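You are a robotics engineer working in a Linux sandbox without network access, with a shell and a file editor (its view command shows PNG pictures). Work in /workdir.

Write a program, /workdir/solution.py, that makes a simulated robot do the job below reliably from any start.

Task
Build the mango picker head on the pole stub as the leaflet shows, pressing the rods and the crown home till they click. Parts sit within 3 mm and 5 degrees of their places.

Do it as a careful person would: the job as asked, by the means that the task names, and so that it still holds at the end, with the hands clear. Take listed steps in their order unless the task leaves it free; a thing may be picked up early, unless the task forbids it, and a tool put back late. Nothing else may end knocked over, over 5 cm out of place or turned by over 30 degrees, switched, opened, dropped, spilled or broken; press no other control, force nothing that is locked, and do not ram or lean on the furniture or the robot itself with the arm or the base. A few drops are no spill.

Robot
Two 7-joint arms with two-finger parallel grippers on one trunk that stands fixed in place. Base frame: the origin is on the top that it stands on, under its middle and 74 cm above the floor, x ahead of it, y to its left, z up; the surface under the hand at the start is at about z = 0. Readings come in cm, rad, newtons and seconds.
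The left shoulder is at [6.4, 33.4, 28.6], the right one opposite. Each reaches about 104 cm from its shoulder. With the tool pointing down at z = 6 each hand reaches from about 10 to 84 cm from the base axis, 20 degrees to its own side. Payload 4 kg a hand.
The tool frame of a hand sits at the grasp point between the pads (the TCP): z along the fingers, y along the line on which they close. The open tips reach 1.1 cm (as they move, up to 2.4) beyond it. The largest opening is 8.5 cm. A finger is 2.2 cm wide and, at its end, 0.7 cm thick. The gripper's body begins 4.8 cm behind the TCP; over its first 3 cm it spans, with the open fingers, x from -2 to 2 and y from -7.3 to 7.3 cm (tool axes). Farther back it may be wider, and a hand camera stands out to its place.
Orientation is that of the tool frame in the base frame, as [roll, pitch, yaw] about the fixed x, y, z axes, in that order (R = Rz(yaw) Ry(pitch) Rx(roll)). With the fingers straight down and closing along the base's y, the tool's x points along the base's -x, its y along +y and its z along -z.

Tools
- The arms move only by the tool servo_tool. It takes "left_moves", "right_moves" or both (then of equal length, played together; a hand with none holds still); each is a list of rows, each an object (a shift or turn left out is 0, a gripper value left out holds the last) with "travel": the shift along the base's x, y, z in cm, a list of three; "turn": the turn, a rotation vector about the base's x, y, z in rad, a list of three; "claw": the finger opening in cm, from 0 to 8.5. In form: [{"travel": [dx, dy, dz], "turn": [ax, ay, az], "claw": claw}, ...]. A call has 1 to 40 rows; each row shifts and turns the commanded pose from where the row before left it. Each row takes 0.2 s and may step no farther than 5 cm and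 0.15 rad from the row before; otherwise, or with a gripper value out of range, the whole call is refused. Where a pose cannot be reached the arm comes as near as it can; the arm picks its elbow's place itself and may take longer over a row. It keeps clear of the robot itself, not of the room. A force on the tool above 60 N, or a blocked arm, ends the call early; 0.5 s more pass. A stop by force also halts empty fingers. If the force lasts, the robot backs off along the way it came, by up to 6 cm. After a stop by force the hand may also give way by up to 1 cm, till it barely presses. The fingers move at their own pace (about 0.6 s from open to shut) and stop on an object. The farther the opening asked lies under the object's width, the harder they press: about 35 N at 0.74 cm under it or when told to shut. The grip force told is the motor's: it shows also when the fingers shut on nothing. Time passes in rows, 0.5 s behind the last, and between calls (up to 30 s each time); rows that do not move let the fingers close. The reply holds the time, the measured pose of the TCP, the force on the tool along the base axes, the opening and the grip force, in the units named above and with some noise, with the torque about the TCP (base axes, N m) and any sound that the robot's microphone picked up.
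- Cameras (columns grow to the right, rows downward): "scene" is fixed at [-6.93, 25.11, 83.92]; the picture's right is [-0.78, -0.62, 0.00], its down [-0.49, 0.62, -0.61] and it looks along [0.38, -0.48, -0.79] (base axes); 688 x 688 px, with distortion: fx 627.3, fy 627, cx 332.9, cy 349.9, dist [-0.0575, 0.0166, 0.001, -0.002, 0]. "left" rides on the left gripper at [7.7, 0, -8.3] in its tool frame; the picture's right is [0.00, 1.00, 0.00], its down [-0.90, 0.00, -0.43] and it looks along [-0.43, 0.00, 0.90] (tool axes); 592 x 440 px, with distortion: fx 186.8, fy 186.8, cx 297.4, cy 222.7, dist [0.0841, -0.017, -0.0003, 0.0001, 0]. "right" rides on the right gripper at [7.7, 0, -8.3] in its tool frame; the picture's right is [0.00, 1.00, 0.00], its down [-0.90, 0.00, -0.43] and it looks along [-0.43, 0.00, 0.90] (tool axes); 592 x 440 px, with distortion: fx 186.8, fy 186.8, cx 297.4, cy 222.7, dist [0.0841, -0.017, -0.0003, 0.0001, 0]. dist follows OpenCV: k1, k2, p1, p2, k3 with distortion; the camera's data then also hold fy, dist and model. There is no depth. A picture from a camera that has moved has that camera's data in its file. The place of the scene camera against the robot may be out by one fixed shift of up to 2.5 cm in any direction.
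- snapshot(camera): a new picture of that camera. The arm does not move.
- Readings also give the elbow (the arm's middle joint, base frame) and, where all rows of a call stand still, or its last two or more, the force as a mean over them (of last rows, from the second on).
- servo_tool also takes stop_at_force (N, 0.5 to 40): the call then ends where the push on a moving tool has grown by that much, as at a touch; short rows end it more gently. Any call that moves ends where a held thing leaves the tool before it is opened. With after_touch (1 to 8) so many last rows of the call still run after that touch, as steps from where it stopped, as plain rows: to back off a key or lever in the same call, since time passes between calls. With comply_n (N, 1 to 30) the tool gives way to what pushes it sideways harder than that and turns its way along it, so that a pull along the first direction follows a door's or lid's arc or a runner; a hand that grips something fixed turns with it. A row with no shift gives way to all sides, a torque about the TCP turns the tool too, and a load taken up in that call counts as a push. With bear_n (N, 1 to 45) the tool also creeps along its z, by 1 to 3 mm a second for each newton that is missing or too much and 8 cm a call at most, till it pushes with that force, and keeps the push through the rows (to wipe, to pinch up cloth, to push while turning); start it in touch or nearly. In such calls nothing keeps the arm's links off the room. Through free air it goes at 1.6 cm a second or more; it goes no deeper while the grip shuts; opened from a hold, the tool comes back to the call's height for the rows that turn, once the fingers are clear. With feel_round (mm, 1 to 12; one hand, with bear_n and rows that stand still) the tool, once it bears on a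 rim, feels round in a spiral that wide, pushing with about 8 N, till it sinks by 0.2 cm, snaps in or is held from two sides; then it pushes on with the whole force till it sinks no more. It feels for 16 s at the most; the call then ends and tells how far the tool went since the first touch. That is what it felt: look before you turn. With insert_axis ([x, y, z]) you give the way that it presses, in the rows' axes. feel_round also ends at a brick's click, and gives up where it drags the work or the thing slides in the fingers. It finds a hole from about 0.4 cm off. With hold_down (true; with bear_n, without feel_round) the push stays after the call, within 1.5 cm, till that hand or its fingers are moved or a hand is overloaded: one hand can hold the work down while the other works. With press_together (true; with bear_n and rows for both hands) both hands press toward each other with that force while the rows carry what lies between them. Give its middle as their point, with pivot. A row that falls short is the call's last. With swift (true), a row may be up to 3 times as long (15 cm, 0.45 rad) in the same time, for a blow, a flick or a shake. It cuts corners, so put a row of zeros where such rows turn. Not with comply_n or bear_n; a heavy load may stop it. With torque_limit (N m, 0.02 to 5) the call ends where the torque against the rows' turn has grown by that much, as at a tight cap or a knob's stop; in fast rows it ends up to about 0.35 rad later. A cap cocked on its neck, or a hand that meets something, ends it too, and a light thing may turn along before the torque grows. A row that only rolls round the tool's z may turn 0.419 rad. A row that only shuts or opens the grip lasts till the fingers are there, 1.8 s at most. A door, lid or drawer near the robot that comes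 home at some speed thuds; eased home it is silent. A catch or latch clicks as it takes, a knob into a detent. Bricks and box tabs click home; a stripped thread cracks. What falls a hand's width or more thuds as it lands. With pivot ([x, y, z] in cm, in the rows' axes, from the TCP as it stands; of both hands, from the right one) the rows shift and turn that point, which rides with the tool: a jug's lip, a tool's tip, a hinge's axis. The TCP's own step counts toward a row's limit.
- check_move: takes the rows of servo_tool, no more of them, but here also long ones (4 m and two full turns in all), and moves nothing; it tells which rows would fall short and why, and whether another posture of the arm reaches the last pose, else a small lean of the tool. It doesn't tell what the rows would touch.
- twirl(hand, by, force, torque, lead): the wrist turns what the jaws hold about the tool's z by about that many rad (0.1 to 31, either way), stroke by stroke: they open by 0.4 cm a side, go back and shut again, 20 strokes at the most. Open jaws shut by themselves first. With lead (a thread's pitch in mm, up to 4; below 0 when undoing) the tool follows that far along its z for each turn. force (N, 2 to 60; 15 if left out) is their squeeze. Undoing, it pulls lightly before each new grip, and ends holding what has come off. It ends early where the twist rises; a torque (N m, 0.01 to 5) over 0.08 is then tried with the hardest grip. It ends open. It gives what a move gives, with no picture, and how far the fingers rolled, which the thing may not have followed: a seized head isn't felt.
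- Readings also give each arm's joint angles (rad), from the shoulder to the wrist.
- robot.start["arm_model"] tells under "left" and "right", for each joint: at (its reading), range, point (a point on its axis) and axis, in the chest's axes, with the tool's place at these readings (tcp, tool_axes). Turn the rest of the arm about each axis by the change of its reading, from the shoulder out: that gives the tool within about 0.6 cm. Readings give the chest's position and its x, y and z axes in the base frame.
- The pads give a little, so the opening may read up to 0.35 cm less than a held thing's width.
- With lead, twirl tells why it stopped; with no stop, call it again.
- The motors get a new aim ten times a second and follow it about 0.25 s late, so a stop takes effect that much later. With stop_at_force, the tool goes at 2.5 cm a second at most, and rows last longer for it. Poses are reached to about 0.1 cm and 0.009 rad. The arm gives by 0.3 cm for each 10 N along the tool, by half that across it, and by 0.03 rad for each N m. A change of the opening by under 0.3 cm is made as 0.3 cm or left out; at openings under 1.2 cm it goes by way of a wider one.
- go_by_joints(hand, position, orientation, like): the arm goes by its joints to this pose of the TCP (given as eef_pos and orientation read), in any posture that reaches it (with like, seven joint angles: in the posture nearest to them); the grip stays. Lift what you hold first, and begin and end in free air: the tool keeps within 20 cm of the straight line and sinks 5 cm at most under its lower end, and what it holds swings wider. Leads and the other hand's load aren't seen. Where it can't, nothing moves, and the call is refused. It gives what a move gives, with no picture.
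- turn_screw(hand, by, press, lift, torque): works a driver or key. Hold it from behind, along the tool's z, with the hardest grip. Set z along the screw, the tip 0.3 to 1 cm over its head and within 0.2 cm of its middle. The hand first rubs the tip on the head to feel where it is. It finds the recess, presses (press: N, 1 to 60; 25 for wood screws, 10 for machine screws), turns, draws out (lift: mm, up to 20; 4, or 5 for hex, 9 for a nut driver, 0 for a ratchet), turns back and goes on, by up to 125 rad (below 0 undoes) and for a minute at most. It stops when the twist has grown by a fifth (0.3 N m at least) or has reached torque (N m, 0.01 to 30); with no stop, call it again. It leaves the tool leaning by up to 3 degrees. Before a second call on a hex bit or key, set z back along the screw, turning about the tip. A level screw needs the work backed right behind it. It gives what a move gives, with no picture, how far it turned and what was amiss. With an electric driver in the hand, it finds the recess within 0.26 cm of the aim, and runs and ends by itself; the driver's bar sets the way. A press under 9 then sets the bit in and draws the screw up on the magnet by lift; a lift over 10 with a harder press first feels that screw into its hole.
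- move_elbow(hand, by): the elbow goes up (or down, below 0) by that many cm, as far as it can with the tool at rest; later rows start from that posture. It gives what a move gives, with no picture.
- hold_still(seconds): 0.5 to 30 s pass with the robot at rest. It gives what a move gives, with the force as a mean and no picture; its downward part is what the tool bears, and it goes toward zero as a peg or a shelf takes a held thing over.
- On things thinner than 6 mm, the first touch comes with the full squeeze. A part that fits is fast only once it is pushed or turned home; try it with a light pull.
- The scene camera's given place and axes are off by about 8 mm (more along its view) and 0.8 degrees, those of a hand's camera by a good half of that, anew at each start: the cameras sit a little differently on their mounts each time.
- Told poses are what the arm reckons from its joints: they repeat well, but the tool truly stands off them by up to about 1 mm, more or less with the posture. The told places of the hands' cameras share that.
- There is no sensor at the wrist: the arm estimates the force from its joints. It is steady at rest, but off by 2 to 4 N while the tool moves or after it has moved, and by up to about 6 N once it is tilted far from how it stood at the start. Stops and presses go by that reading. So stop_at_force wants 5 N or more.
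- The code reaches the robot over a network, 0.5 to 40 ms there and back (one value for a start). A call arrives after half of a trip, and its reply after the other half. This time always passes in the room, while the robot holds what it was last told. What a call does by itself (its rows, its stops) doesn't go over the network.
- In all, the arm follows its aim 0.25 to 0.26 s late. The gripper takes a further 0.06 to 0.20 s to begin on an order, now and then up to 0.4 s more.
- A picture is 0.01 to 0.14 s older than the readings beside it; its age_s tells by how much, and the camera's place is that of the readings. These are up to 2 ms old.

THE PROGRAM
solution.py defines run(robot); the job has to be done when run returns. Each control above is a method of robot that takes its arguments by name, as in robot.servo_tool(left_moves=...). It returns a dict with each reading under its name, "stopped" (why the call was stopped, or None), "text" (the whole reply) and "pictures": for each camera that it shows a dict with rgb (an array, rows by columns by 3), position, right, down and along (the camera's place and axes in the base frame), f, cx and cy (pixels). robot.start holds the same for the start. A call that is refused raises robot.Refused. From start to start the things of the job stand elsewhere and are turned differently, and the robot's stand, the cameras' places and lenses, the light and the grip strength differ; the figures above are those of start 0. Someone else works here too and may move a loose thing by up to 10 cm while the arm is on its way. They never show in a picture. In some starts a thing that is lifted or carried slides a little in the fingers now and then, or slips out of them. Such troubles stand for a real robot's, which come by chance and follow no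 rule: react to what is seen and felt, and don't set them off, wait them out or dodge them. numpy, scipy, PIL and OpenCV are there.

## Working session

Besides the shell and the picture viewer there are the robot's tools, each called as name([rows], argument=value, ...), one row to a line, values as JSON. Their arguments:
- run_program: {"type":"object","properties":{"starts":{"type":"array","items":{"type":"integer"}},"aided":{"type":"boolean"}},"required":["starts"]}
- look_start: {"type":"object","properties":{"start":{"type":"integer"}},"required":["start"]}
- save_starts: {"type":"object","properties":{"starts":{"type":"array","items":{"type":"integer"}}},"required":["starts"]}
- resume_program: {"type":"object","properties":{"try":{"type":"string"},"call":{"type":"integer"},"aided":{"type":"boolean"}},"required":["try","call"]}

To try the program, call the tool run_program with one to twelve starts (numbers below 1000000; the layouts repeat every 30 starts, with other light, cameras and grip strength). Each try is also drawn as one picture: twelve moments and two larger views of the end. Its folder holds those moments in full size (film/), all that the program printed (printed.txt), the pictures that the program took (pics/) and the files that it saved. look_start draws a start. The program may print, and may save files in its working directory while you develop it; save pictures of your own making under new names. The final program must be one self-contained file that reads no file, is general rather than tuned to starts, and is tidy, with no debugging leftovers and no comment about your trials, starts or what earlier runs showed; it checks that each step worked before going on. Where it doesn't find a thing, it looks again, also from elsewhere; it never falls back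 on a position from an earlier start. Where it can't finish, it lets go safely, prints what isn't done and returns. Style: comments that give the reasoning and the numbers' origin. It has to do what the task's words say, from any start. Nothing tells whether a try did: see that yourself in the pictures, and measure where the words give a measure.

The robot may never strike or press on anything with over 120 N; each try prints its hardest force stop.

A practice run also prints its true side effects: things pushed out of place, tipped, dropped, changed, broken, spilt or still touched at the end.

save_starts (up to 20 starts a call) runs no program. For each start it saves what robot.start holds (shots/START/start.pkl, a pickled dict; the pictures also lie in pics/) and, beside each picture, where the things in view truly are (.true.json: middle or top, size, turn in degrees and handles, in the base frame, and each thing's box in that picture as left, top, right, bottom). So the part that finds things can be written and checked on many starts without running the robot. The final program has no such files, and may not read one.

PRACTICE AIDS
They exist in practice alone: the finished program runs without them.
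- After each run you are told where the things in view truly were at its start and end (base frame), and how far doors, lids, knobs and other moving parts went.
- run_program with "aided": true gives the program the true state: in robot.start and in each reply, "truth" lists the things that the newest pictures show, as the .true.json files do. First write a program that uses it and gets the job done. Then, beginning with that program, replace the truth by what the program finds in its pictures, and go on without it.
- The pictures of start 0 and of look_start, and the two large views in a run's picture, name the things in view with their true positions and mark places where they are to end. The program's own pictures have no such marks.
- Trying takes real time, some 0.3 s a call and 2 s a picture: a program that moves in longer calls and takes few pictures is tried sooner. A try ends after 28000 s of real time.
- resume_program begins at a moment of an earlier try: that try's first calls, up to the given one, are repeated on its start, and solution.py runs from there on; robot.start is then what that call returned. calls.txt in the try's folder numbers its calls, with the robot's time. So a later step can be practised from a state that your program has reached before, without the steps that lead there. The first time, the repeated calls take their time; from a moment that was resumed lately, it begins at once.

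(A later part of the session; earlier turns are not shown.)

run_program(starts=[2,3,16,18,21,27], aided=true)

```text
start 2: the program ran to its end; ended at 607 s after 308 calls; force stops 0; side effects: none; picture: runs/031_start2/film.png
truly, at the start (base frame, cm): picker hub middle [15.1, -10.3, 3.0], turned -21.0 degrees; fruit cushion middle [23.3, 3.6, 1.6], turned -50.0 degrees; basket rod middle [30.0, -22.2, 6.3], turned -77.0 degrees; basket rod middle [31.2, -27.1, 6.3], turned -77.0 degrees; basket rod middle [32.3, -32.0, 6.3], turned -77.0 degrees; basket rod middle [35.4, -21.0, 6.3], turned -77.0 degrees; basket rod middle [36.5, -25.9, 6.3], turned -77.0 degrees; basket rod middle [37.7, -30.7, 6.3], turned -77.0 degrees; finger crown middle [31.7, 27.1, 3.5], turned 158.0 degrees; leaflet middle [58.9, -0.7, 13.3], turned -85.0 degrees; rod block middle [33.9, -26.5, 1.7], turned -77.0 degrees
truly, at the end (base frame, cm): picker hub middle [24.0, -10.0, 8.0], turned 90.0 degrees; fruit cushion middle [24.0, -10.0, 10.6], turned -66.0 degrees; basket rod middle [28.1, -7.6, 14.5], turned -134.0 degrees; basket rod middle [23.9, -14.8, 14.5], turned -32.0 degrees; basket rod middle [19.8, -7.6, 14.5], turned 39.0 degrees; basket rod middle [28.1, -12.4, 14.5], turned -72.0 degrees; basket rod middle [19.8, -12.4, 14.5], turned 43.0 degrees; basket rod middle [24.0, -5.2, 14.5], turned -83.0 degrees; finger crown middle [24.0, -10.0, 22.3], turned 150.0 degrees; rod block middle [33.9, -26.5, 1.7], turned -77.0 degrees; leaflet middle [58.9, -0.7, 13.3], turned -85.0 degrees
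!! INJECT drop of hub at row 1/13 #37
Mishap with the hub: INJECTED: the held thing left the tool
found hub: ([15.2, -10.4, 3.0], 0)  | err [0.09, -0.1, 0.0] dyaw 0.6 tilt 0 z [0.0, 6.0]
Mishap with the hub: stopped in row 3 (left hand): the held thing left the tool; the commanded pose is now the measured one
found hub: ([15.2, -10.4, 3.0], 0)  | err [0.09, -0.12, -0.0] dyaw 0.3 tilt 0 z [0.0, 6.0]
!! INJECT drop of cushion at row 1/2 #96
Mishap with the cushion: INJECTED: the held thing left the tool
found cushion: ([23.2, 3.7, 1.6], 0)  | err [0.03, -0.06, -0.05] dyaw -0.0 tilt 0 z [0.0, 3.1]
The picker head is built; the six rods and the crown clicked.
calls 308 pics 67 cpu 86

start 3: the program ran to its end; ended at 1347 s after 534 calls; force stops 0; side effects: none; picture: runs/031_start3/film.png
truly, at the start (base frame, cm): picker hub middle [32.6, 11.2, 3.0], turned 100.0 degrees; fruit cushion middle [44.0, 28.2, 1.6], turned -103.0 degrees; basket rod middle [10.0, -4.2, 6.3], turned -82.0 degrees; basket rod middle [10.7, -9.1, 6.3], turned -82.0 degrees; basket rod middle [11.4, -14.1, 6.3], turned -82.0 degrees; basket rod middle [15.5, -3.5, 6.3], turned -82.0 degrees; basket rod middle [16.2, -8.4, 6.3], turned -82.0 degrees; basket rod middle [16.8, -13.4, 6.3], turned -82.0 degrees; finger crown middle [23.5, 36.2, 3.5], turned 111.0 degrees; leaflet middle [55.0, -5.6, 13.3], turned -96.0 degrees; rod block middle [13.4, -8.8, 1.7], turned -82.0 degrees
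truly, at the end (base frame, cm): picker hub middle [24.0, 0.0, 8.0], turned 30.0 degrees; fruit cushion middle [24.0, 0.0, 10.6], turned -146.0 degrees; basket rod middle [28.1, 2.4, 14.5], turned -90.0 degrees; basket rod middle [24.0, -4.8, 14.5], turned -31.0 degrees; basket rod middle [19.8, 2.4, 14.5], turned -138.0 degrees; basket rod middle [28.1, -2.4, 14.5], turned -15.0 degrees; basket rod middle [19.8, -2.4, 14.5], turned 150.0 degrees; basket rod middle [24.0, 4.8, 14.5], turned -121.0 degrees; finger crown middle [24.0, 0.0, 22.3], turned 90.0 degrees; leaflet middle [55.0, -5.6, 13.3], turned -96.0 degrees
!! INJECT drop of hub at row 2/12 #37
Mishap with the hub: INJECTED: the held thing left the tool
found hub: ([31.7, 12.0, 4.4], 144)  | err [0.63, 0.7, 1.06] dyaw 28.8 tilt 40 z [-4.1, 10.6]
found hub: ([31.7, 12.0, 4.4], 143)  | err [0.63, 0.69, 1.09] dyaw -22.7 tilt 40 z [-4.1, 10.6]
found hub: ([31.8, 12.0, 4.5], 144)  | err [0.68, 0.72, 1.21] dyaw 20.6 tilt 40 z [-4.1, 10.6]
found hub: ([31.7, 12.0, 4.4], 142)  | err [0.62, 0.66, 1.1] dyaw 29.5 tilt 40 z [-4.1, 10.6]
found hub: ([31.7, 12.0, 4.4], 143)  | err [0.64, 0.68, 1.09] dyaw -1.5 tilt 40 z [-4.1, 10.6]
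found hub: ([31.7, 12.0, 4.4], 143)  | err [0.63, 0.68, 1.09] dyaw 2.9 tilt 40 z [-4.1, 10.6]
found hub: ([31.8, 12.0, 4.4], 143)  | err [0.66, 0.7, 1.14] dyaw -24.0 tilt 40 z [-4.1, 10.6]
found hub: ([31.7, 12.0, 4.5], 143)  | err [0.65, 0.69, 1.17] dyaw 1.5 tilt 40 z [-4.1, 10.6]
found hub: ([31.8, 12.0, 4.4], 143)  | err [0.65, 0.69, 1.13] dyaw 5.7 tilt 40 z [-4.1, 10.6]
found hub: ([31.8, 12.0, 4.5], 143)  | err [0.66, 0.69, 1.17] dyaw 1.1 tilt 40 z [-4.1, 10.6]
found hub: ([31.8, 12.0, 4.5], 143)  | err [0.67, 0.69, 1.17] dyaw 5.1 tilt 40 z [-4.1, 10.6]
Mishap with the hub: the hub does not keep still
found hub: ([31.7, 12.0, 4.4], 143)  | err [0.63, 0.68, 1.1] dyaw -6.1 tilt 40 z [-4.1, 10.6]
found hub: ([31.8, 12.0, 4.5], 143)  | err [0.67, 0.69, 1.16] dyaw 24.9 tilt 40 z [-4.1, 10.6]
found hub: ([31.1, 11.1, 3.1], 38)  | err [-0.04, -0.22, -0.23] dyaw -6.6 tilt 40 z [-4.1, 10.6
!! INJECT drop of cushion at row 1/2 #235
Mishap with the cushion: INJECTED: the held thing left the tool
found cushion: ([44.1, 28.0, 1.6], 0)  | err [-0.04, -0.1, -0.05] dyaw 0.0 tilt 0 z [0.0, 3.1]
!! INJECT drop of rod at row 0/14 #292
Mishap with the rod: INJECTED: the held thing left the tool
found rod: ([16.7, -13.5, 6.4], 1)  | err [-0.09, -0.08, 0.08] dyaw -0.0 tilt 0 z [0.8, 11.8]
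!! INJECT drop of rod at row 5/9 #358
Mishap with the rod: INJECTED: the held thing left the tool
found rod: ([23.6, -9.7, 0.4], 90)  | err [0.03, -0.25, 0.0] dyaw -0.0 tilt 90 z [0.0, 0.8]
!! INJECT drop of crown at row 4/28 #478
Mishap with the crown: INJECTED: the held thing left the tool
found crown: ([25.6, 26.2, 3.5], 0)  | err [-0.05, -0.17, -0.05] dyaw 0.0 tilt 0 z [0.0, 6.9]
The picker head is built; the six rods and the crown clicked.
calls 534 pics 145 cpu 400

start 16: the program ran to its end; ended at 558 s after 306 calls; force stops 0; side effects: none; picture: runs/031_start16/film.png
truly, at the start (base frame, cm): picker hub middle [21.1, 1.0, 3.0], turned -141.0 degrees; fruit cushion middle [43.8, -4.7, 1.6], turned 21.0 degrees; basket rod middle [29.6, -20.6, 6.3], turned -68.0 degrees; basket rod middle [31.5, -25.2, 6.3], turned -68.0 degrees; basket rod middle [33.4, -29.8, 6.3], turned -68.0 degrees; basket rod middle [34.7, -18.5, 6.3], turned -68.0 degrees; basket rod middle [36.6, -23.1, 6.3], turned -68.0 degrees; basket rod middle [38.5, -27.8, 6.3], turned -68.0 degrees; finger crown middle [23.1, 27.0, 3.5], turned 155.0 degrees; leaflet middle [63.5, -0.3, 13.3], turned -104.0 degrees; rod block middle [34.0, -24.2, 1.7], turned -68.0 degrees
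truly, at the end (base frame, cm): picker hub middle [34.0, 0.0, 8.0], turned -150.0 degrees; fruit cushion middle [34.0, 0.0, 10.6], turned 8.0 degrees; basket rod middle [38.1, 2.4, 14.5], turned 15.0 degrees; basket rod middle [34.0, -4.8, 14.5], turned -15.0 degrees; basket rod middle [29.8, 2.4, 14.5], turned -114.0 degrees; basket rod middle [38.1, -2.4, 14.5], turned -75.0 degrees; basket rod middle [29.8, -2.4, 14.5], turned -49.0 degrees; basket rod middle [34.0, 4.8, 14.5], turned -74.0 degrees; finger crown middle [34.0, 0.0, 22.3], turned 150.0 degrees; rod block middle [34.0, -24.2, 1.7], turned -68.0 degrees; leaflet middle [63.5, -0.3, 13.3], turned -104.0 degrees
!! INJECT drop of cushion at row 0/32 #63
Mishap with the cushion: INJECTED: the held thing left the tool
found cushion: ([34.0, -0.1, 10.5], 2)  | err [-0.04, -0.09, -0.1] dyaw -0.0 tilt 0 z [9.0, 12.1]
!! INJECT drop of rod at row 7/20 #112
Mishap with the rod: INJECTED: the held thing left the tool
found rod: ([41.7, -16.1, 0.4], 90)  | err [-0.04, -0.01, 0.0] dyaw -0.0 tilt 90 z [-0.2, 1.0]
!! INJECT drop of rod at row 2/3 #159
Mishap with the rod: INJECTED: the held thing left the tool
found rod: ([36.5, -23.2, 6.3], 1)  | err [-0.03, 0.04, 0.0] dyaw -0.0 tilt 0 z [0.8, 11.8]
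The picker head is built; the six rods and the crown clicked.
calls 306 pics 66 cpu 50

start 18: the program ran to its end; ended at 473 s after 169 calls; force stops 0; side effects: none; picture: runs/031_start18/film.png
truly, at the start (base frame, cm): picker hub middle [19.0, -0.5, 3.0], turned 118.0 degrees; fruit cushion middle [49.4, -16.5, 1.6], turned -106.0 degrees; basket rod middle [31.3, -31.6, 6.3], turned -109.0 degrees; basket rod middle [29.7, -36.4, 6.3], turned -109.0 degrees; basket rod middle [28.0, -41.1, 6.3], turned -109.0 degrees; basket rod middle [36.5, -33.5, 6.3], turned -109.0 degrees; basket rod middle [34.8, -38.2, 6.3], turned -109.0 degrees; basket rod middle [33.2, -42.9, 6.3], turned -109.0 degrees; finger crown middle [42.8, 11.6, 3.5], turned 170.0 degrees; leaflet middle [66.7, -6.1, 13.3], turned -85.0 degrees; rod block middle [32.3, -37.3, 1.7], turned -109.0 degrees
truly, at the end (base frame, cm): picker hub middle [34.0, -15.0, 8.0], turned 90.0 degrees; fruit cushion middle [46.2, -22.2, 2.8], turned -38.0 degrees; basket rod middle [31.3, -31.6, 6.3], turned -109.0 degrees; basket rod middle [29.7, -36.4, 6.3], turned -109.0 degrees; basket rod middle [28.0, -41.1, 6.3], turned -109.0 degrees; basket rod middle [36.5, -33.5, 6.3], turned -109.0 degrees; basket rod middle [34.8, -38.2, 6.3], turned -109.0 degrees; basket rod middle [33.2, -42.9, 6.3], turned -109.0 degrees; finger crown middle [42.8, 11.6, 3.5], turned 170.0 degrees; rod block middle [32.3, -37.3, 1.7], turned -109.0 degrees; leaflet middle [66.7, -6.1, 13.3], turned -85.0 degrees
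!! INJECT drop of hub at row 14/15 #38
Mishap with the hub: INJECTED: the held thing left the tool
found hub: ([33.9, -15.1, 8.1], 0)  | err [-0.08, -0.05, 0.06] dyaw 0.1 tilt 0 z [5.0, 11.0]
Mishap with the cushion: stopped in row 7 (left hand): the held thing left the tool; the commanded pose is now the measured one
found cushion: ([41.7, -25.1, 1.5], 180)  | err [-0.05, -0.12, -0.05] dyaw 0.0 tilt 180 z [0.0, 3.1]
Mishap with the cushion: the cushion has to be turned over first
found cushion: ([54.1, 28.3, 2.8], 90)  | err [0.05, 0.01, -0.04] dyaw -0.0 tilt 90 z [-0.6, 6.3]
Mishap with the cushion: the cushion has to be turned over first
Mishap with the cushion: a move was refused: it found no way there; nothing moved
found cushion: ([53.3, -20.9, 2.7], 91)  | err [-0.06, -0.04, -0.08] dyaw 0.0 tilt 90 z [-0.6, 6.3]
!! INJECT drop of cushion at row 3/18 #138
Mishap with the cushion: INJECTED: the held thing left the tool
found cushion: ([49.3, -19.4, 2.6], 88)  | err [-0.26, 0.17, -0.24] dyaw -0.0 tilt 90 z [-0.6, 6.3]
Mishap with the cushion: the hub is not where it was put
Mishap with the cushion: the hub is not where it was put
Mishap with the cushion: stopped in row 12 (right hand): the held thing left the tool; the commanded pose is now the measured one
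Stopped: the cushion could not be fitted in 8 tries. Not fitted: cushion, rod, rod, rod, rod, rod, rod, crown
calls 168 pics 44 cpu 90

start 21: the program ran to its end; ended at 661 s after 335 calls; force stops 0; side effects: none; picture: runs/031_start21/film.png
truly, at the start (base frame, cm): picker hub middle [27.3, -1.9, 3.0], turned -40.0 degrees; fruit cushion middle [46.3, -5.5, 1.6], turned -22.0 degrees; basket rod middle [44.5, -23.1, 6.3], turned -109.0 degrees; basket rod middle [42.9, -27.8, 6.3], turned -109.0 degrees; basket rod middle [41.3, -32.5, 6.3], turned -109.0 degrees; basket rod middle [49.7, -24.9, 6.3], turned -109.0 degrees; basket rod middle [48.1, -29.6, 6.3], turned -109.0 degrees; basket rod middle [46.5, -34.3, 6.3], turned -109.0 degrees; finger crown middle [23.3, 14.3, 3.5], turned 90.0 degrees; leaflet middle [66.0, -1.6, 13.3], turned -89.0 degrees; rod block middle [45.5, -28.7, 1.7], turned -109.0 degrees
truly, at the end (base frame, cm): picker hub middle [34.0, -10.0, 8.0], turned 30.0 degrees; fruit cushion middle [34.0, -10.0, 10.6], turned -19.0 degrees; basket rod middle [38.1, -12.4, 14.5], turned -165.0 degrees; basket rod middle [34.0, -14.8, 14.5], turned -47.0 degrees; basket rod middle [29.8, -7.6, 14.5], turned -132.0 degrees; basket rod middle [43.5, -17.0, 0.4], turned 52.0 degrees; basket rod middle [29.8, -12.4, 14.5], turned -44.0 degrees; basket rod middle [34.0, -5.2, 14.5], turned -80.0 degrees; finger crown middle [23.3, 14.3, 3.5], turned 90.0 degrees; rod block middle [45.5, -28.7, 1.7], turned -109.0 degrees
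!! INJECT drop of hub at row 1/9 #37
Mishap with the hub: INJECTED: the held thing left the tool
found hub: ([27.5, -1.6, 3.0], 0)  | err [-0.04, -0.0, 0.0] dyaw -0.1 tilt 0 z [0.0, 6.0]
!! INJECT drop of rod at row 0/26 #116
Mishap with the rod: INJECTED: the held thing left the tool
!! INJECT drop of rod at row 2/13 #235
Mishap with the rod: INJECTED: the held thing left the tool
found rod: ([43.8, -17.3, 0.8], 76)  | err [0.29, -0.3, 0.36] dyaw -0.0 tilt 90 z [-0.1, 0.9]
Mishap with the rod: the rod cannot be reached
found rod: ([43.5, -17.0, 0.4], 90)  | err [0.03, 0.04, 0.0] dyaw 0.0 tilt 90 z [-0.1, 0.9]
Mishap with the rod: the rod cannot be reached
found rod: ([43.5, -16.9, 0.4], 90)  | err [0.0, 0.07, 0.0] dyaw 0.0 tilt 90 z [-0.1, 0.9]
Mishap with the rod: the rod cannot be reached
found rod: ([43.5, -17.0, 0.2], 87)  | err [-0.04, 0.03, -0.24] dyaw -0.0 tilt 90 z [-0.1, 0.9]
Mishap with the rod: the rod cannot be reached
found rod: ([43.5, -17.0, 0.2], 88)  | err [0.02, 0.04, -0.22] dyaw -0.0 tilt 90 z [-0.1, 0.9]
Mishap with the rod: the rod cannot be reached
found rod: ([43.5, -16.9, 0.4], 90)  | err [-0.01, 0.09, 0.0] dyaw -0.0 tilt 90 z [-0.1, 0.9]
Mishap with the rod: the rod cannot be reached
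found rod: ([43.5, -17.0, 0.4], 90)  | err [0.02, 0.04, 0.0] dyaw 0.0 tilt 90 z [-0.1, 0.9]
Mishap with the rod: the rod cannot be reached
found rod: ([43.5, -16.9, 0.4], 90)  | err [-0.03, 0.09, 0.0] dyaw -0.0 tilt 90 z [-0.1, 0.9]
Mishap with the rod: the rod cannot be reached
found rod: ([43.5, -16.9, 0.4], 90)  | err [-0.02, 0.08, 0.0] dyaw -0.0 tilt 90 z [-0.1, 0.9]
Mishap with the rod: the rod cannot be reached
Stopped: the rod could not be fitted in 8 tries. Not fitted: rod, crown
calls 335 pics 86 cpu 120

start 27: the program ran to its end; ended at 605 s after 335 calls; force stops 0; side effects: none; picture: runs/031_start27/film.png
truly, at the start (base frame, cm): picker hub middle [28.6, 7.5, 3.0], turned 77.0 degrees; fruit cushion middle [46.7, -13.4, 1.6], turned -145.0 degrees; basket rod middle [21.7, -20.0, 6.3], turned -110.0 degrees; basket rod middle [20.0, -24.7, 6.3], turned -110.0 degrees; basket rod middle [18.3, -29.4, 6.3], turned -110.0 degrees; basket rod middle [26.9, -21.8, 6.3], turned -110.0 degrees; basket rod middle [25.2, -26.5, 6.3], turned -110.0 degrees; basket rod middle [23.5, -31.2, 6.3], turned -110.0 degrees; finger crown middle [22.5, 25.6, 3.5], turned -139.0 degrees; leaflet middle [65.7, -21.2, 13.3], turned -81.0 degrees; rod block middle [22.6, -25.6, 1.7], turned -110.0 degrees
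truly, at the end (base frame, cm): picker hub middle [34.0, -10.0, 8.0], turned 90.0 degrees; fruit cushion middle [34.0, -10.0, 10.6], turned -163.0 degrees; basket rod middle [38.1, -7.6, 14.5], turned -164.0 degrees; basket rod middle [33.9, -14.8, 14.5], turned -143.0 degrees; basket rod middle [29.8, -7.6, 14.5], turned 178.0 degrees; basket rod middle [38.1, -12.4, 14.5], turned -75.0 degrees; basket rod middle [29.8, -12.4, 14.5], turned -136.0 degrees; basket rod middle [34.0, -5.2, 14.5], turned -106.0 degrees; finger crown middle [34.0, -10.0, 22.3], turned -150.0 degrees; rod block middle [22.5, -25.6, 1.7], turned -110.0 degrees; leaflet middle [65.7, -21.2, 13.3], turned -81.0 degrees
!! INJECT drop of rod at row 0/26 #156
Mishap with the rod: INJECTED: the held thing left the tool
Mishap with the rod: the rod does not go into its place
found rod: ([19.8, -24.3, 6.4], 6)  | err [-0.11, -0.12, 0.08] dyaw -0.0 tilt 5 z [0.8, 11.8]
!! INJECT drop of crown at row 15/30 #285
Mishap with the crown: INJECTED: the held thing left the tool
found crown: ([29.7, 2.8, 3.5], 0)  | err [-0.03, 0.04, -0.05] dyaw 0.2 tilt 0 z [0.0, 6.9]
The picker head is built; the six rods and the crown clicked.
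calls 335 pics 70 cpu 48
```

```bash
cd /workdir/runs/031_start18; grep -n "fit_part cushion" log.txt | head -2; awk '/fit_part cushion/{f=1} f' log.txt | grep -v "PIC\|fit crown\|fit rod block\|refresh" | cut -c1-210
```

```text
104:> fit_part cushion  #52
> fit_part cushion  #52
> take cushion  #52
> choose cushion  #52
  chose left pitch 0.0
   #53 t143 l servo 1 {'claw': 7.6} p[33.88, -15.1, 15.91] F[0.2, 0.3, 2.3] w7.65/0.0 el[32.41, 14.78, 55.91] q3 -0.87 q7 0.59  
   #54 t145 l servo 11  p[49.52, -16.55, 7.57] F[0.2, 1.6, 1.5] w7.67/0.0 el[38.48, 11.92, 45.09] q3 -0.81 q7 0.90  
  fit cushion q0.89 [49.35, -16.42, 0.0] yaw -0.1 lean 0.0 moved [-0.08, 0.08, 0.0] | err [-0.05, 0.08, -0.05] dyaw 0.0 tilt 0 z [0.0, 3.1]
   #56 t146 l servo 1  p[49.42, -16.45, 7.48] F[0.3, 1.1, 1.5] w7.65/0.0 el[38.5, 12.11, 45.2] q3 -0.82 q7 0.90  
  fit cushion q0.91 [49.36, -16.48, 0.0] yaw -0.0 lean 0.0 moved [0.0, -0.06, 0.0] | err [-0.04, 0.02, -0.05] dyaw -0.0 tilt 0 z [0.0, 3.1]
   #58 t147 l servo 1  p[49.41, -16.47, 7.49] F[0.2, 1.1, 1.5] w7.65/0.0 el[38.5, 12.11, 45.2] q3 -0.82 q7 0.90  
   #59 t151 l servo 15 {'stop_at_force': 8} p[49.4, -16.47, 3.06] F[0.6, 1.3, 2.5] w7.65/0.0 el[39.21, 11.59, 43.22] q3 -0.79 q7 0.88  
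   #60 t152 l servo 1 {'claw': 4.7} p[49.36, -16.56, 3.26] F[-1.0, 0.6, 3.2] w5.28/27.9 el[39.21, 11.82, 43.39] q3 -0.79 q7 0.88  
   #61 t153 l servo 2  p[49.38, -16.57, 5.19] F[0.5, 0.0, 1.7] w5.35/21.5 el[38.9, 12.0, 44.39] q3 -0.80 q7 0.89  
> set_in  #61
   #62 t156 l servo 13  p[43.68, -16.56, 18.54] F[1.1, 1.5, 1.2] w4.67/0.1 el[34.49, 13.29, 52.61] q3 -0.83 q7 0.65 {'heard': 'thud'} STOP stopped in row 7 (left hand): the held thing left the tool; the command
  TROUBLE in set_in: stopped in row 7 (left hand): the held thing left the tool; the commanded pose is now the measured one
Mishap with the cushion: stopped in row 7 (left hand): the held thing left the tool; the commanded pose is now the measured one
> recover  #62
   #63 t157 l servo 1 {'claw': 7.0} p[43.71, -16.53, 18.54] F[0.7, 1.4, 1.2] w7.0/0.0 el[34.39, 13.3, 52.61] q3 -0.83 q7 0.65  
> search cushion #63
   #64 t159 l servo 9  p[43.64, -16.57, 32.07] F[0.6, 0.4, 0.9] w7.0/0.1 el[30.71, 10.79, 54.39] q3 -0.79 q7 0.79  
   #65 t165 l servo 26  p[45.36, -12.59, 32.07] F[-0.2, 0.9, 1.0] w7.0/0.1 el[28.19, 13.41, 58.5] q3 -0.36 q7 -2.15  
   #67 t172 l servo 33  p[39.42, -17.07, 32.03] F[0.5, 0.8, 1.4] w7.0/0.0 el[31.2, 12.3, 55.19] q3 -1.02 q7 1.74  
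  fallen cushion in 2 7.7s: [41.75, -25.12, 3.1] yaw 77.4 lean 180.0 | err [-0.05, -0.12, -0.05] dyaw 0.0 tilt 180 z [0.0, 3.1]
    cands 21 [(0.84, [41.7, -25.1, 1.6], 4), (0.82, [41.7, -25.1, 1.7], 5), (0.81, [41.7, -25.1, 1.6], 6), (0.8, [41.7, -25.1, 1.6], 7), (0.8, [41.7, -25.1, 1.5], 7), (0.78, [41.8, -25.1, 1.6], 8)]
  TRUTH cushion [41.8, -25.0, 1.6] yaw 49.0 tilt 180 [0.0, 3.1]
found cushion: ([41.7, -25.1, 1.5], 180)  | err [-0.05, -0.12, -0.05] dyaw 0.0 tilt 180 z [0.0, 3.1]
> take cushion  #68
> choose cushion  #68
  chose right pitch 2.29
   #69 t190 l servo 36  p[36.0, 16.0, 40.04] F[0.7, 0.9, 1.4] w7.0/0.0 el[9.1, 32.69, 70.59] q3 -0.25 q7 -2.11  
   #70 t197 l go_by 0  p[54.98, 27.01, 75.01] F[1.9, 2.3, 1.4] w7.0/0.1 el[4.7, 33.69, 70.6] q3 -0.13 q7 -0.20  
   #71 t203 r go_by 0  p[36.02, -15.95, 40.05] F[-0.8, 1.6, 0.5] w8.53/0.0 el[8.9, -32.2, 70.6] q3 -0.06 q7 -2.08  
   #72 t204 r servo 1 {'claw': 7.6} p[35.99, -16.0, 40.02] F[0.6, 1.5, 0.0] w7.65/0.2 el[8.9, -32.2, 70.6] q3 -0.06 q7 -2.09  
   #73 t209 r servo 20  p[47.42, -27.19, 7.65] F[2.3, 3.4, 1.6] w7.6/0.0 el[43.8, -42.31, 44.51] q3 -0.48 q7 -0.52  
  fit cushion q0.68 [41.46, -24.8, 3.1] yaw -109.4 lean 180.0 moved [-0.29, 0.31, 0.0] | err [-0.34, 0.2, -0.05] dyaw -0.0 tilt 180 z [0.0, 3.1]
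   #75 t210 r servo 1  p[47.22, -26.92, 7.65] F[0.3, 0.8, -0.4] w7.6/0.0 el[43.7, -42.31, 44.8] q3 -0.48 q7 -0.52  
  fit cushion q0.70 [41.5, -24.85, 3.1] yaw -109.4 lean 180.0 moved [0.03, -0.04, 0.0] | err [-0.3, 0.15, -0.05] dyaw -0.0 tilt 180 z [0.0, 3.1]
   #77 t211 r servo 1  p[47.21, -26.94, 7.65] F[0.2, 0.8, -0.5] w7.6/0.0 el[43.7, -42.31, 44.8] q3 -0.48 q7 -0.52  
   #78 t216 r servo 25 {'stop_at_force': 8} p[42.02, -25.22, 2.91] F[1.1, 0.6, 0.5] w7.6/0.1 el[43.49, -42.59, 45.11] q3 -0.47 q7 -0.53  
   #79 t218 r servo 1 {'claw': 4.7} p[41.97, -25.17, 2.94] F[1.2, -1.1, 1.2] w5.28/29.1 el[43.48, -42.62, 45.2] q3 -0.47 q7 -0.53  
   #80 t219 r servo 2  p[41.98, -25.18, 5.0] F[0.7, 2.6, -1.0] w5.28/28.0 el[42.8, -42.62, 46.6] q3 -0.48 q7 -0.54  
   #81 t220 r servo 1  p[42.12, -25.13, 4.89] F[-1.7, 1.4, -0.9] w5.28/29.0 el[42.89, -42.78, 46.31] q3 -0.48 q7 -0.53  
Mishap with the cushion: the cushion has to be turned over first
> recover  #81
   #82 t221 r servo 2  p[42.11, -25.1, 7.91] F[-0.5, 2.8, 0.8] w5.28/28.4 el[41.9, -43.01, 48.08] q3 -0.51 q7 -0.55  
> put_back  #82
> lay_over  #82
   #83 t232 r servo 33  p[51.56, 27.88, 6.27] F[0.4, 0.7, -1.5] w5.28/28.2 el[14.21, 6.09, 41.79] q3 0.25 q7 -2.06  
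   #84 t235 r servo 16 {'stop_at_force': 8} p[51.5, 27.89, 3.23] F[1.3, 1.8, 1.0] w5.28/28.2 el[14.2, 6.8, 39.61] q3 0.26 q7 -2.10  
   #85 t236 r servo 1 {'claw': 7.6} p[51.5, 27.89, 3.23] F[1.6, 1.7, 1.2] w7.6/0.0 el[14.19, 6.81, 39.51] q3 0.26 q7 -2.10  
   #86 t240 r servo 18  p[43.78, 27.84, 7.82] F[0.6, 1.0, -1.1] w7.6/0.0 el[9.0, 5.89, 44.39] q3 0.25 q7 -2.13  
< lay_over True
> search cushion #86
   #87 t244 r servo 17  p[43.82, 27.79, 32.12] F[0.0, 0.9, -0.8] w7.6/0.0 el[9.88, -1.59, 56.31] q3 0.18 q7 -1.68  
   #88 t250 r servo 24  p[35.98, -15.98, 40.08] F[0.5, 2.4, -1.3] w7.6/0.2 el[8.51, -31.51, 70.6] q3 0.24 q7 -2.05  
   #89 t256 r go_by 0  p[55.02, -27.02, 75.02] F[0.4, 0.3, -0.9] w7.6/0.1 el[4.79, -33.9, 70.6] q3 0.00 q7 -0.21  
   #90 t262 l go_by 0  p[35.99, 15.97, 39.97] F[0.2, 0.2, 2.8] w7.0/0.1 el[9.0, 32.13, 70.5] q3 -0.04 q7 -2.09  
   #91 t265 l servo 12  p[49.79, 29.34, 31.99] F[-0.8, 1.1, 1.8] w7.0/0.0 el[18.99, 31.39, 68.6] q3 0.11 q7 -1.67  
   #93 t267 l servo 8  p[52.98, 28.23, 32.03] F[-1.2, 0.2, -0.1] w7.0/0.1 el[22.2, 32.3, 67.39] q3 -0.03 q7 -0.93  
   #95 t270 l servo 13  p[53.56, 22.74, 32.06] F[1.2, 2.7, 1.0] w7.0/0.1 el[24.2, 33.3, 66.51] q3 -0.32 q7 0.25  
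   #97 t274 l servo 12  p[48.27, 21.11, 32.04] F[0.2, 0.8, 2.2] w7.0/0.1 el[21.01, 36.09, 67.81] q3 -0.64 q7 1.50  
  fallen cushion in 4 9.1s: [52.6, 28.23, 2.77] yaw 3.1 lean 90.5 | err [0.05, 0.01, -0.04] dyaw -0.0 tilt 90 z [-0.6, 6.3]
    cands 21 [(0.74, [54.1, 28.3, 2.8], 91), (0.74, [54.1, 28.3, 2.8], 90), (0.7, [53.9, 28.3, 2.7], 93), (0.46, [54.5, 28.4, 2.4], 46), (0.46, [54.5, 28.3, 2.5], 46), (0.46, [54.4, 28.4, 2.5], 45)]
  TRUTH cushion [54.1, 28.3, 2.8] yaw 93.0 tilt 90 [-0.6, 6.3]
found cushion: ([54.1, 28.3, 2.8], 90)  | err [0.05, 0.01, -0.04] dyaw -0.0 tilt 90 z [-0.6, 6.3]
> take cushion  #98
> choose cushion  #98
  chose right pitch 2.09
   #99 t292 l servo 29  p[35.92, 16.08, 40.06] F[0.5, 1.4, 0.7] w7.0/0.0 el[8.99, 32.53, 70.6] q3 -0.17 q7 -2.10  
   #100 t298 l go_by 0  p[55.04, 27.02, 75.04] F[3.2, 1.9, 2.4] w7.0/0.0 el[4.79, 33.81, 70.6] q3 -0.06 q7 -0.21  
   #101 t304 r go_by 0  p[35.99, -15.93, 40.0] F[-1.1, 1.0, 1.0] w7.6/0.1 el[9.1, -32.31, 70.5] q3 -0.13 q7 -2.09  
   #102 t305 r servo 1 {'claw': 7.6} p[36.01, -15.94, 40.0] F[-1.2, 1.0, 1.0] w7.6/0.1 el[9.1, -32.31, 70.5] q3 -0.13 q7 -2.09  
   #103 t313 r servo 40  p[49.91, 24.2, 17.01] F[-0.1, 1.1, -0.6] w7.6/0.1 el[29.49, -2.3, 45.3] q3 -0.68 q7 1.61  
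   #104 t315 r servo 6  p[49.89, 28.03, 9.04] F[-0.4, 1.6, -0.4] w7.6/0.1 el[30.18, -2.71, 44.8] q3 -0.65 q7 1.61  
  fit cushion q0.71 [52.67, 28.07, 2.77] yaw 1.3 lean 90.5 moved [0.07, -0.16, 0.0] | err [0.12, -0.2, -0.04] dyaw 0.0 tilt 90 z [-0.6, 6.3]
   #106 t316 r servo 1  p[49.96, 27.97, 8.99] F[0.0, 0.7, -0.6] w7.6/0.0 el[30.01, -2.28, 44.43] q3 -0.65 q7 1.60  
  fit cushion q0.69 [52.64, 28.07, 2.77] yaw 1.5 lean 90.5 moved [-0.03, 0.01, 0.0] | err [0.09, -0.19, -0.04] dyaw -0.0 tilt 90 z [-0.6, 6.3]
   #108 t317 r servo 1  p[49.97, 27.97, 9.02] F[0.0, 0.7, -0.5] w7.6/0.1 el[30.01, -2.28, 44.43] q3 -0.65 q7 1.60  
   #109 t322 r servo 21 {'stop_at_force': 8} p[53.11, 27.87, 3.47] F[0.5, -0.6, -0.5] w7.6/0.1 el[31.6, -1.71, 40.19] q3 -0.64 q7 1.62  
   #110 t323 r servo 1 {'claw': 4.7} p[53.06, 27.95, 3.62] F[-1.0, 0.6, 1.8] w5.28/28.6 el[31.6, -1.7, 40.31] q3 -0.64 q7 1.62  
   #111 t325 r servo 2  p[53.03, 27.97, 5.64] F[-0.7, -0.5, -1.7] w5.33/22.4 el[31.38, -1.99, 41.3] q3 -0.65 q7 1.65  
Mishap with the cushion: the cushion has to be turned over first
> recover  #111
   #112 t326 r servo 3  p[53.08, 27.97, 8.68] F[0.7, 0.6, -0.1] w5.33/22.1 el[31.0, -2.31, 42.78] q3 -0.66 q7 1.69  
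> put_back  #112
> lay_over  #112
   #113 t331 r servo 1  p[53.09, 27.98, 8.66] F[0.7, 0.7, -0.1] w5.33/22.7 el[31.0, -2.31, 42.78] q3 -0.66 q7 1.69  
   #114 t335 r servo 21  p[52.95, 27.77, 29.41] F[0.2, 2.3, -0.6] w5.33/22.8 el[25.02, 0.7, 45.09] q3 -0.66 q7 2.15 {'right hand out of reach, approached as far as the arm can': 'row 15 (row 15: joint 4 at its 
  TROUBLE in lay_over: a move was refused: it found no way there; nothing moved
Mishap with the cushion: a move was refused: it found no way there; nothing moved
> recover  #114
   #115 t336 r servo 2  p[52.94, 27.7, 30.1] F[1.0, 0.2, -0.1] w5.33/22.5 el[24.8, 0.79, 45.09] q3 -0.66 q7 2.17 {'right hand out of reach, approached as far as the arm can': 'row 1 (row 1: joint 4 at its end (
> put_back  #115
> lay_over  #115
   #116 t346 r servo 29  p[52.2, -19.02, 6.74] F[1.4, 2.3, 1.3] w5.33/22.0 el[34.3, -14.7, 53.71] q3 -0.29 q7 0.48  
   #117 t350 r servo 16 {'stop_at_force': 8} p[52.23, -18.99, 3.72] F[1.8, 1.0, -0.6] w5.33/22.4 el[35.39, -13.48, 51.61] q3 -0.27 q7 0.43  
   #118 t351 r servo 1 {'claw': 7.6} p[52.23, -18.99, 3.71] F[1.8, 1.0, -0.3] w7.67/0.1 el[35.39, -13.48, 51.61] q3 -0.27 q7 0.43  
   #119 t355 r servo 18  p[48.78, -13.07, 9.65] F[2.2, 2.7, -0.4] w7.67/0.2 el[31.61, -12.1, 54.6] q3 -0.34 q7 0.50  
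< lay_over True
> search cushion #119
   #120 t358 r servo 15  p[48.76, -13.04, 32.2] F[0.9, 0.4, 0.4] w7.67/0.1 el[24.2, -19.4, 63.99] q3 -0.40 q7 0.92  
   #121 t365 r servo 31  p[50.19, -24.46, 32.13] F[-0.3, 2.6, -0.2] w7.67/0.1 el[19.71, -29.31, 68.2] q3 0.17 q7 -1.64  
   #123 t368 r servo 8  p[53.2, -22.95, 32.16] F[0.2, -0.4, 0.8] w7.67/0.0 el[22.79, -29.8, 67.01] q3 0.02 q7 -0.92  
   #124 t368 r servo 1  p[53.25, -22.89, 31.93] F[1.4, 0.0, 0.1] w7.67/0.0 el[22.7, -29.8, 67.11] q3 0.02 q7 -0.92  
   #126 t372 r servo 13  p[53.39, -17.33, 31.97] F[0.6, -0.4, -0.1] w7.67/0.1 el[25.2, -31.11, 65.98] q3 -0.32 q7 0.26  
   #128 t375 r servo 12  p[47.85, -16.39, 31.98] F[1.6, 1.0, -0.6] w7.67/0.0 el[22.41, -34.39, 67.3] q3 -0.64 q7 1.49  
  fallen cushion in 4 8.6s: [52.64, -19.56, 2.75] yaw -166.5 lean 91.1 | err [-0.06, -0.04, -0.08] dyaw 0.0 tilt 90 z [-0.6, 6.3]
    cands 21 [(0.64, [53.2, -20.7, 2.6], 91), (0.64, [53.2, -20.7, 2.6], 91), (0.64, [53.2, -20.7, 2.6], 91), (0.63, [53.2, -20.7, 2.6], 91), (0.62, [53.3, -20.9, 2.7], 91), (0.5, [53.3, -20.8, 2.7], 94)]
  TRUTH cushion [53.4, -20.9, 2.8] yaw 28.0 tilt 90 [-0.6, 6.3]
found cushion: ([53.3, -20.9, 2.7], 91)  | err [-0.06, -0.04, -0.08] dyaw 0.0 tilt 90 z [-0.6, 6.3]
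> take cushion  #129
> choose cushion  #129
  chose right pitch 1.0
   #130 t386 r servo 1 {'claw': 7.6} p[47.86, -16.38, 31.97] F[1.6, 1.1, -0.6] w7.67/0.0 el[22.38, -34.29, 67.31] q3 -0.64 q7 1.48  
   #131 t393 r servo 31  p[55.5, -25.24, 8.86] F[1.2, -0.6, 0.0] w7.67/0.2 el[39.18, -36.7, 54.19] q3 0.08 q7 -0.69  
  fit cushion q0.65 [52.55, -19.19, 2.75] yaw -62.6 lean 91.1 moved [-0.1, 0.37, 0.0] | err [-0.14, 0.34, -0.08] dyaw -0.0 tilt 90 z [-0.6, 6.3]
   #133 t394 r servo 1  p[55.53, -24.87, 8.84] F[0.4, 0.9, 0.1] w7.67/0.1 el[39.21, -36.4, 54.11] q3 0.08 q7 -0.69  
  fit cushion q0.71 [52.59, -19.2, 2.75] yaw -62.8 lean 91.1 moved [0.04, -0.01, 0.0] | err [-0.1, 0.32, -0.08] dyaw 0.0 tilt 90 z [-0.6, 6.3]
   #135 t394 r servo 1  p[55.51, -24.87, 8.82] F[0.4, 0.9, 0.1] w7.67/0.0 el[39.3, -36.39, 54.1] q3 0.08 q7 -0.69  
   #136 t399 r servo 22 {'stop_at_force': 8} p[53.7, -21.55, 3.35] F[-2.1, 1.1, 0.6] w7.67/0.0 el[40.7, -35.11, 52.29] q3 0.05 q7 -0.66  
   #137 t401 r servo 1 {'claw': 4.7} p[53.75, -21.59, 3.39] F[-2.3, 0.0, -0.3] w5.33/19.9 el[40.7, -35.11, 52.29] q3 0.05 q7 -0.66  
   #138 t402 r servo 2  p[53.76, -21.61, 5.33] F[0.5, -0.4, -2.2] w5.33/21.9 el[39.81, -35.02, 53.62] q3 0.06 q7 -0.68  
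> set_in  #138
!! INJECT drop of cushion at row 3/18 #138
   #139 t405 r servo 10 {'claw': 4.7} p[47.1, -17.71, 11.25] F[-1.3, 0.9, -1.5] w4.72/0.0 el[25.31, -21.8, 64.3] q3 0.35 q7 -1.27  STOP INJECTED: the held thing left the tool
  TROUBLE in set_in: INJECTED: the held thing left the tool
Mishap with the cushion: INJECTED: the held thing left the tool
> recover  #139
   #140 t406 r servo 1 {'claw': 7.0} p[47.1, -17.7, 11.24] F[-1.3, 1.0, -1.5] w7.0/0.0 el[25.31, -21.8, 64.3] q3 0.35 q7 -1.27  
> search cushion #140
   #141 t410 r servo 14  p[47.05, -17.72, 32.0] F[-1.8, 1.1, 0.1] w7.0/0.1 el[17.21, -25.91, 68.49] q3 0.42 q7 -1.43  
   #142 t411 r servo 4  p[47.56, -21.39, 32.0] F[0.8, 1.8, 0.5] w7.0/0.1 el[16.99, -26.09, 68.62] q3 0.47 q7 -1.56  
   #144 t413 r servo 8  p[50.47, -19.68, 31.92] F[-0.4, 0.6, 0.6] w7.0/0.0 el[20.2, -26.09, 67.61] q3 0.30 q7 -0.82  
   #146 t416 r servo 12  p[50.08, -14.09, 31.92] F[1.6, 0.3, -2.3] w7.0/0.0 el[21.69, -27.0, 67.18] q3 -0.01 q7 0.36  
   #148 t419 r servo 12  p[44.59, -13.62, 31.99] F[0.2, 1.7, 0.0] w7.0/0.1 el[18.5, -30.48, 68.69] q3 -0.31 q7 1.62  
  fallen cushion in 4 7.2s: [48.87, -17.95, 2.5] yaw -72.2 lean 88.1 | err [-0.26, 0.17, -0.24] dyaw -0.0 tilt 90 z [-0.6, 6.3]
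    cands 21 [(0.68, [49.3, -19.4, 2.6], 92), (0.68, [49.3, -19.4, 2.6], 92), (0.68, [49.3, -19.4, 2.6], 92), (0.68, [49.3, -19.4, 2.6], 92), (0.68, [49.3, -19.4, 2.6], 92), (0.65, [49.4, -19.7, 2.6], 89)]
  TRUTH cushion [49.6, -19.6, 2.8] yaw 18.0 tilt 90 [-0.6, 6.3]
found cushion: ([49.3, -19.4, 2.6], 88)  | err [-0.26, 0.17, -0.24] dyaw -0.0 tilt 90 z [-0.6, 6.3]
> take cushion  #149
> choose cushion  #149
  chose right pitch 1.0
   #150 t429 r servo 1 {'claw': 7.6} p[44.6, -13.61, 31.97] F[0.2, 1.6, 0.0] w7.6/0.0 el[18.5, -30.48, 68.69] q3 -0.31 q7 1.62  
   #151 t436 r servo 32  p[50.68, -23.69, 8.75] F[-0.1, -2.0, 0.2] w7.6/0.1 el[35.9, -29.19, 57.89] q3 0.43 q7 -0.56  
  fit cushion q0.46 [48.9, -17.72, 2.5] yaw -70.5 lean 88.1 moved [0.03, 0.22, 0.0] | err [-0.18, 0.42, -0.24] dyaw 0.0 tilt 90 z [-0.6, 6.3]
   #153 t437 r servo 1  p[50.92, -23.34, 8.76] F[-1.6, 0.7, 0.3] w7.6/0.0 el[36.08, -28.91, 57.7] q3 0.42 q7 -0.55  
  fit cushion q0.48 [48.85, -17.73, 2.5] yaw -68.9 lean 88.1 moved [-0.06, -0.01, 0.0] | err [-0.2, 0.42, -0.24] dyaw 0.0 tilt 90 z [-0.6, 6.3]
   #155 t438 r servo 1  p[51.01, -23.29, 8.73] F[-1.0, 2.1, 0.0] w7.6/0.1 el[36.39, -28.91, 57.39] q3 0.42 q7 -0.55  
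   #156 t443 r servo 22 {'stop_at_force': 8} p[49.87, -20.18, 3.19] F[-1.8, 1.0, -1.2] w7.6/0.1 el[38.3, -27.48, 55.0] q3 0.36 q7 -0.49  
   #157 t444 r servo 1 {'claw': 4.7} p[49.94, -20.24, 3.25] F[-1.5, 0.8, 0.3] w5.35/18.3 el[38.29, -27.6, 54.99] q3 0.36 q7 -0.49  
   #158 t445 r servo 2  p[49.86, -20.24, 5.12] F[-1.0, 0.2, -0.1] w5.33/21.5 el[37.31, -27.6, 56.2] q3 0.37 q7 -0.52  
> set_in  #158
   #159 t455 r servo 36  p[34.44, -15.42, 15.32] F[-0.5, 2.1, -0.4] w5.33/21.6 el[38.71, -42.8, 53.22] q3 -0.61 q7 2.41  
   #160 t455 r servo 1  p[34.43, -15.45, 15.59] F[-1.0, 1.1, -1.5] w5.33/21.3 el[38.5, -42.79, 53.39] q3 -0.61 q7 2.41  
  fit cushion q0.71 [34.06, -15.27, 13.2] yaw -30.0 lean 0.1 moved [0.13, -0.26, 0.37] | err [-0.05, -0.08, 0.15] dyaw -0.0 tilt 2 z [13.0, 16.3]
  fit hub q0.00 [33.86, -15.05, 5.01] yaw 90.0 lean 0.0 moved [0.0, 0.0, 0.0] | err [-0.14, -0.05, 0.01] dyaw -0.0 tilt 0 z [5.0, 11.0]
  TROUBLE in set_in: the hub is not where it was put
Mishap with the cushion: the hub is not where it was put
> recover  #161
   #162 t457 r servo 3  p[34.4, -15.47, 18.7] F[-0.8, -0.2, 0.5] w5.33/21.9 el[37.1, -42.82, 55.2] q3 -0.64 q7 2.38  
> set_in  #162
   #163 t458 r servo 4  p[34.24, -15.22, 15.27] F[0.4, 1.8, 1.4] w5.33/21.9 el[38.7, -42.79, 53.2] q3 -0.62 q7 2.40  
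  fit cushion q0.77 [33.94, -15.08, 13.05] yaw -30.0 lean 0.2 moved [0.08, -0.04, 0.17] | err [0.04, -0.09, 0.3] dyaw -0.0 tilt 2 z [12.7, 16.0]
  fit hub q0.00 [33.86, -15.05, 5.01] yaw 90.0 lean 0.0 moved [0.0, 0.0, 0.0] | err [-0.14, -0.05, 0.01] dyaw -0.0 tilt 0 z [5.0, 11.0]
  TROUBLE in set_in: the hub is not where it was put
Mishap with the cushion: the hub is not where it was put
> recover  #164
   #165 t459 r servo 3  p[34.19, -15.27, 18.35] F[1.5, 1.9, 1.2] w5.33/21.7 el[37.19, -42.9, 55.0] q3 -0.64 q7 2.38  
> put_back  #165
   #166 t462 r servo 12  p[49.57, -16.7, 7.42] F[-1.1, 1.8, -0.8] w4.67/0.0 el[41.48, -47.61, 45.81] q3 -0.51 q7 2.32  STOP stopped in row 12 (right hand): the held thing left the tool; the commanded pose is no
  TROUBLE in put_back: stopped in row 12 (right hand): the held thing left the tool; the commanded pose is now the measured one
Mishap with the cushion: stopped in row 12 (right hand): the held thing left the tool; the commanded pose is now the measured one
  TROUBLE in fit_part: the cushion could not be fitted in 8 tries
Stopped: the cushion could not be fitted in 8 tries. Not fitted: cushion, rod, rod, rod, rod, rod, rod, crown
> withdraw  #166
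   #167 t466 r servo 17  p[49.55, -16.76, 32.13] F[-0.6, 0.7, 0.5] w4.67/0.1 el[33.2, -45.4, 58.19] q3 -0.60 q7 2.02  
   #168 t473 r servo 31  p[35.96, -15.97, 40.08] F[0.5, -0.4, 0.1] w4.67/0.0 el[5.62, -10.7, 64.31] q3 -1.32 q7 -1.39  
```

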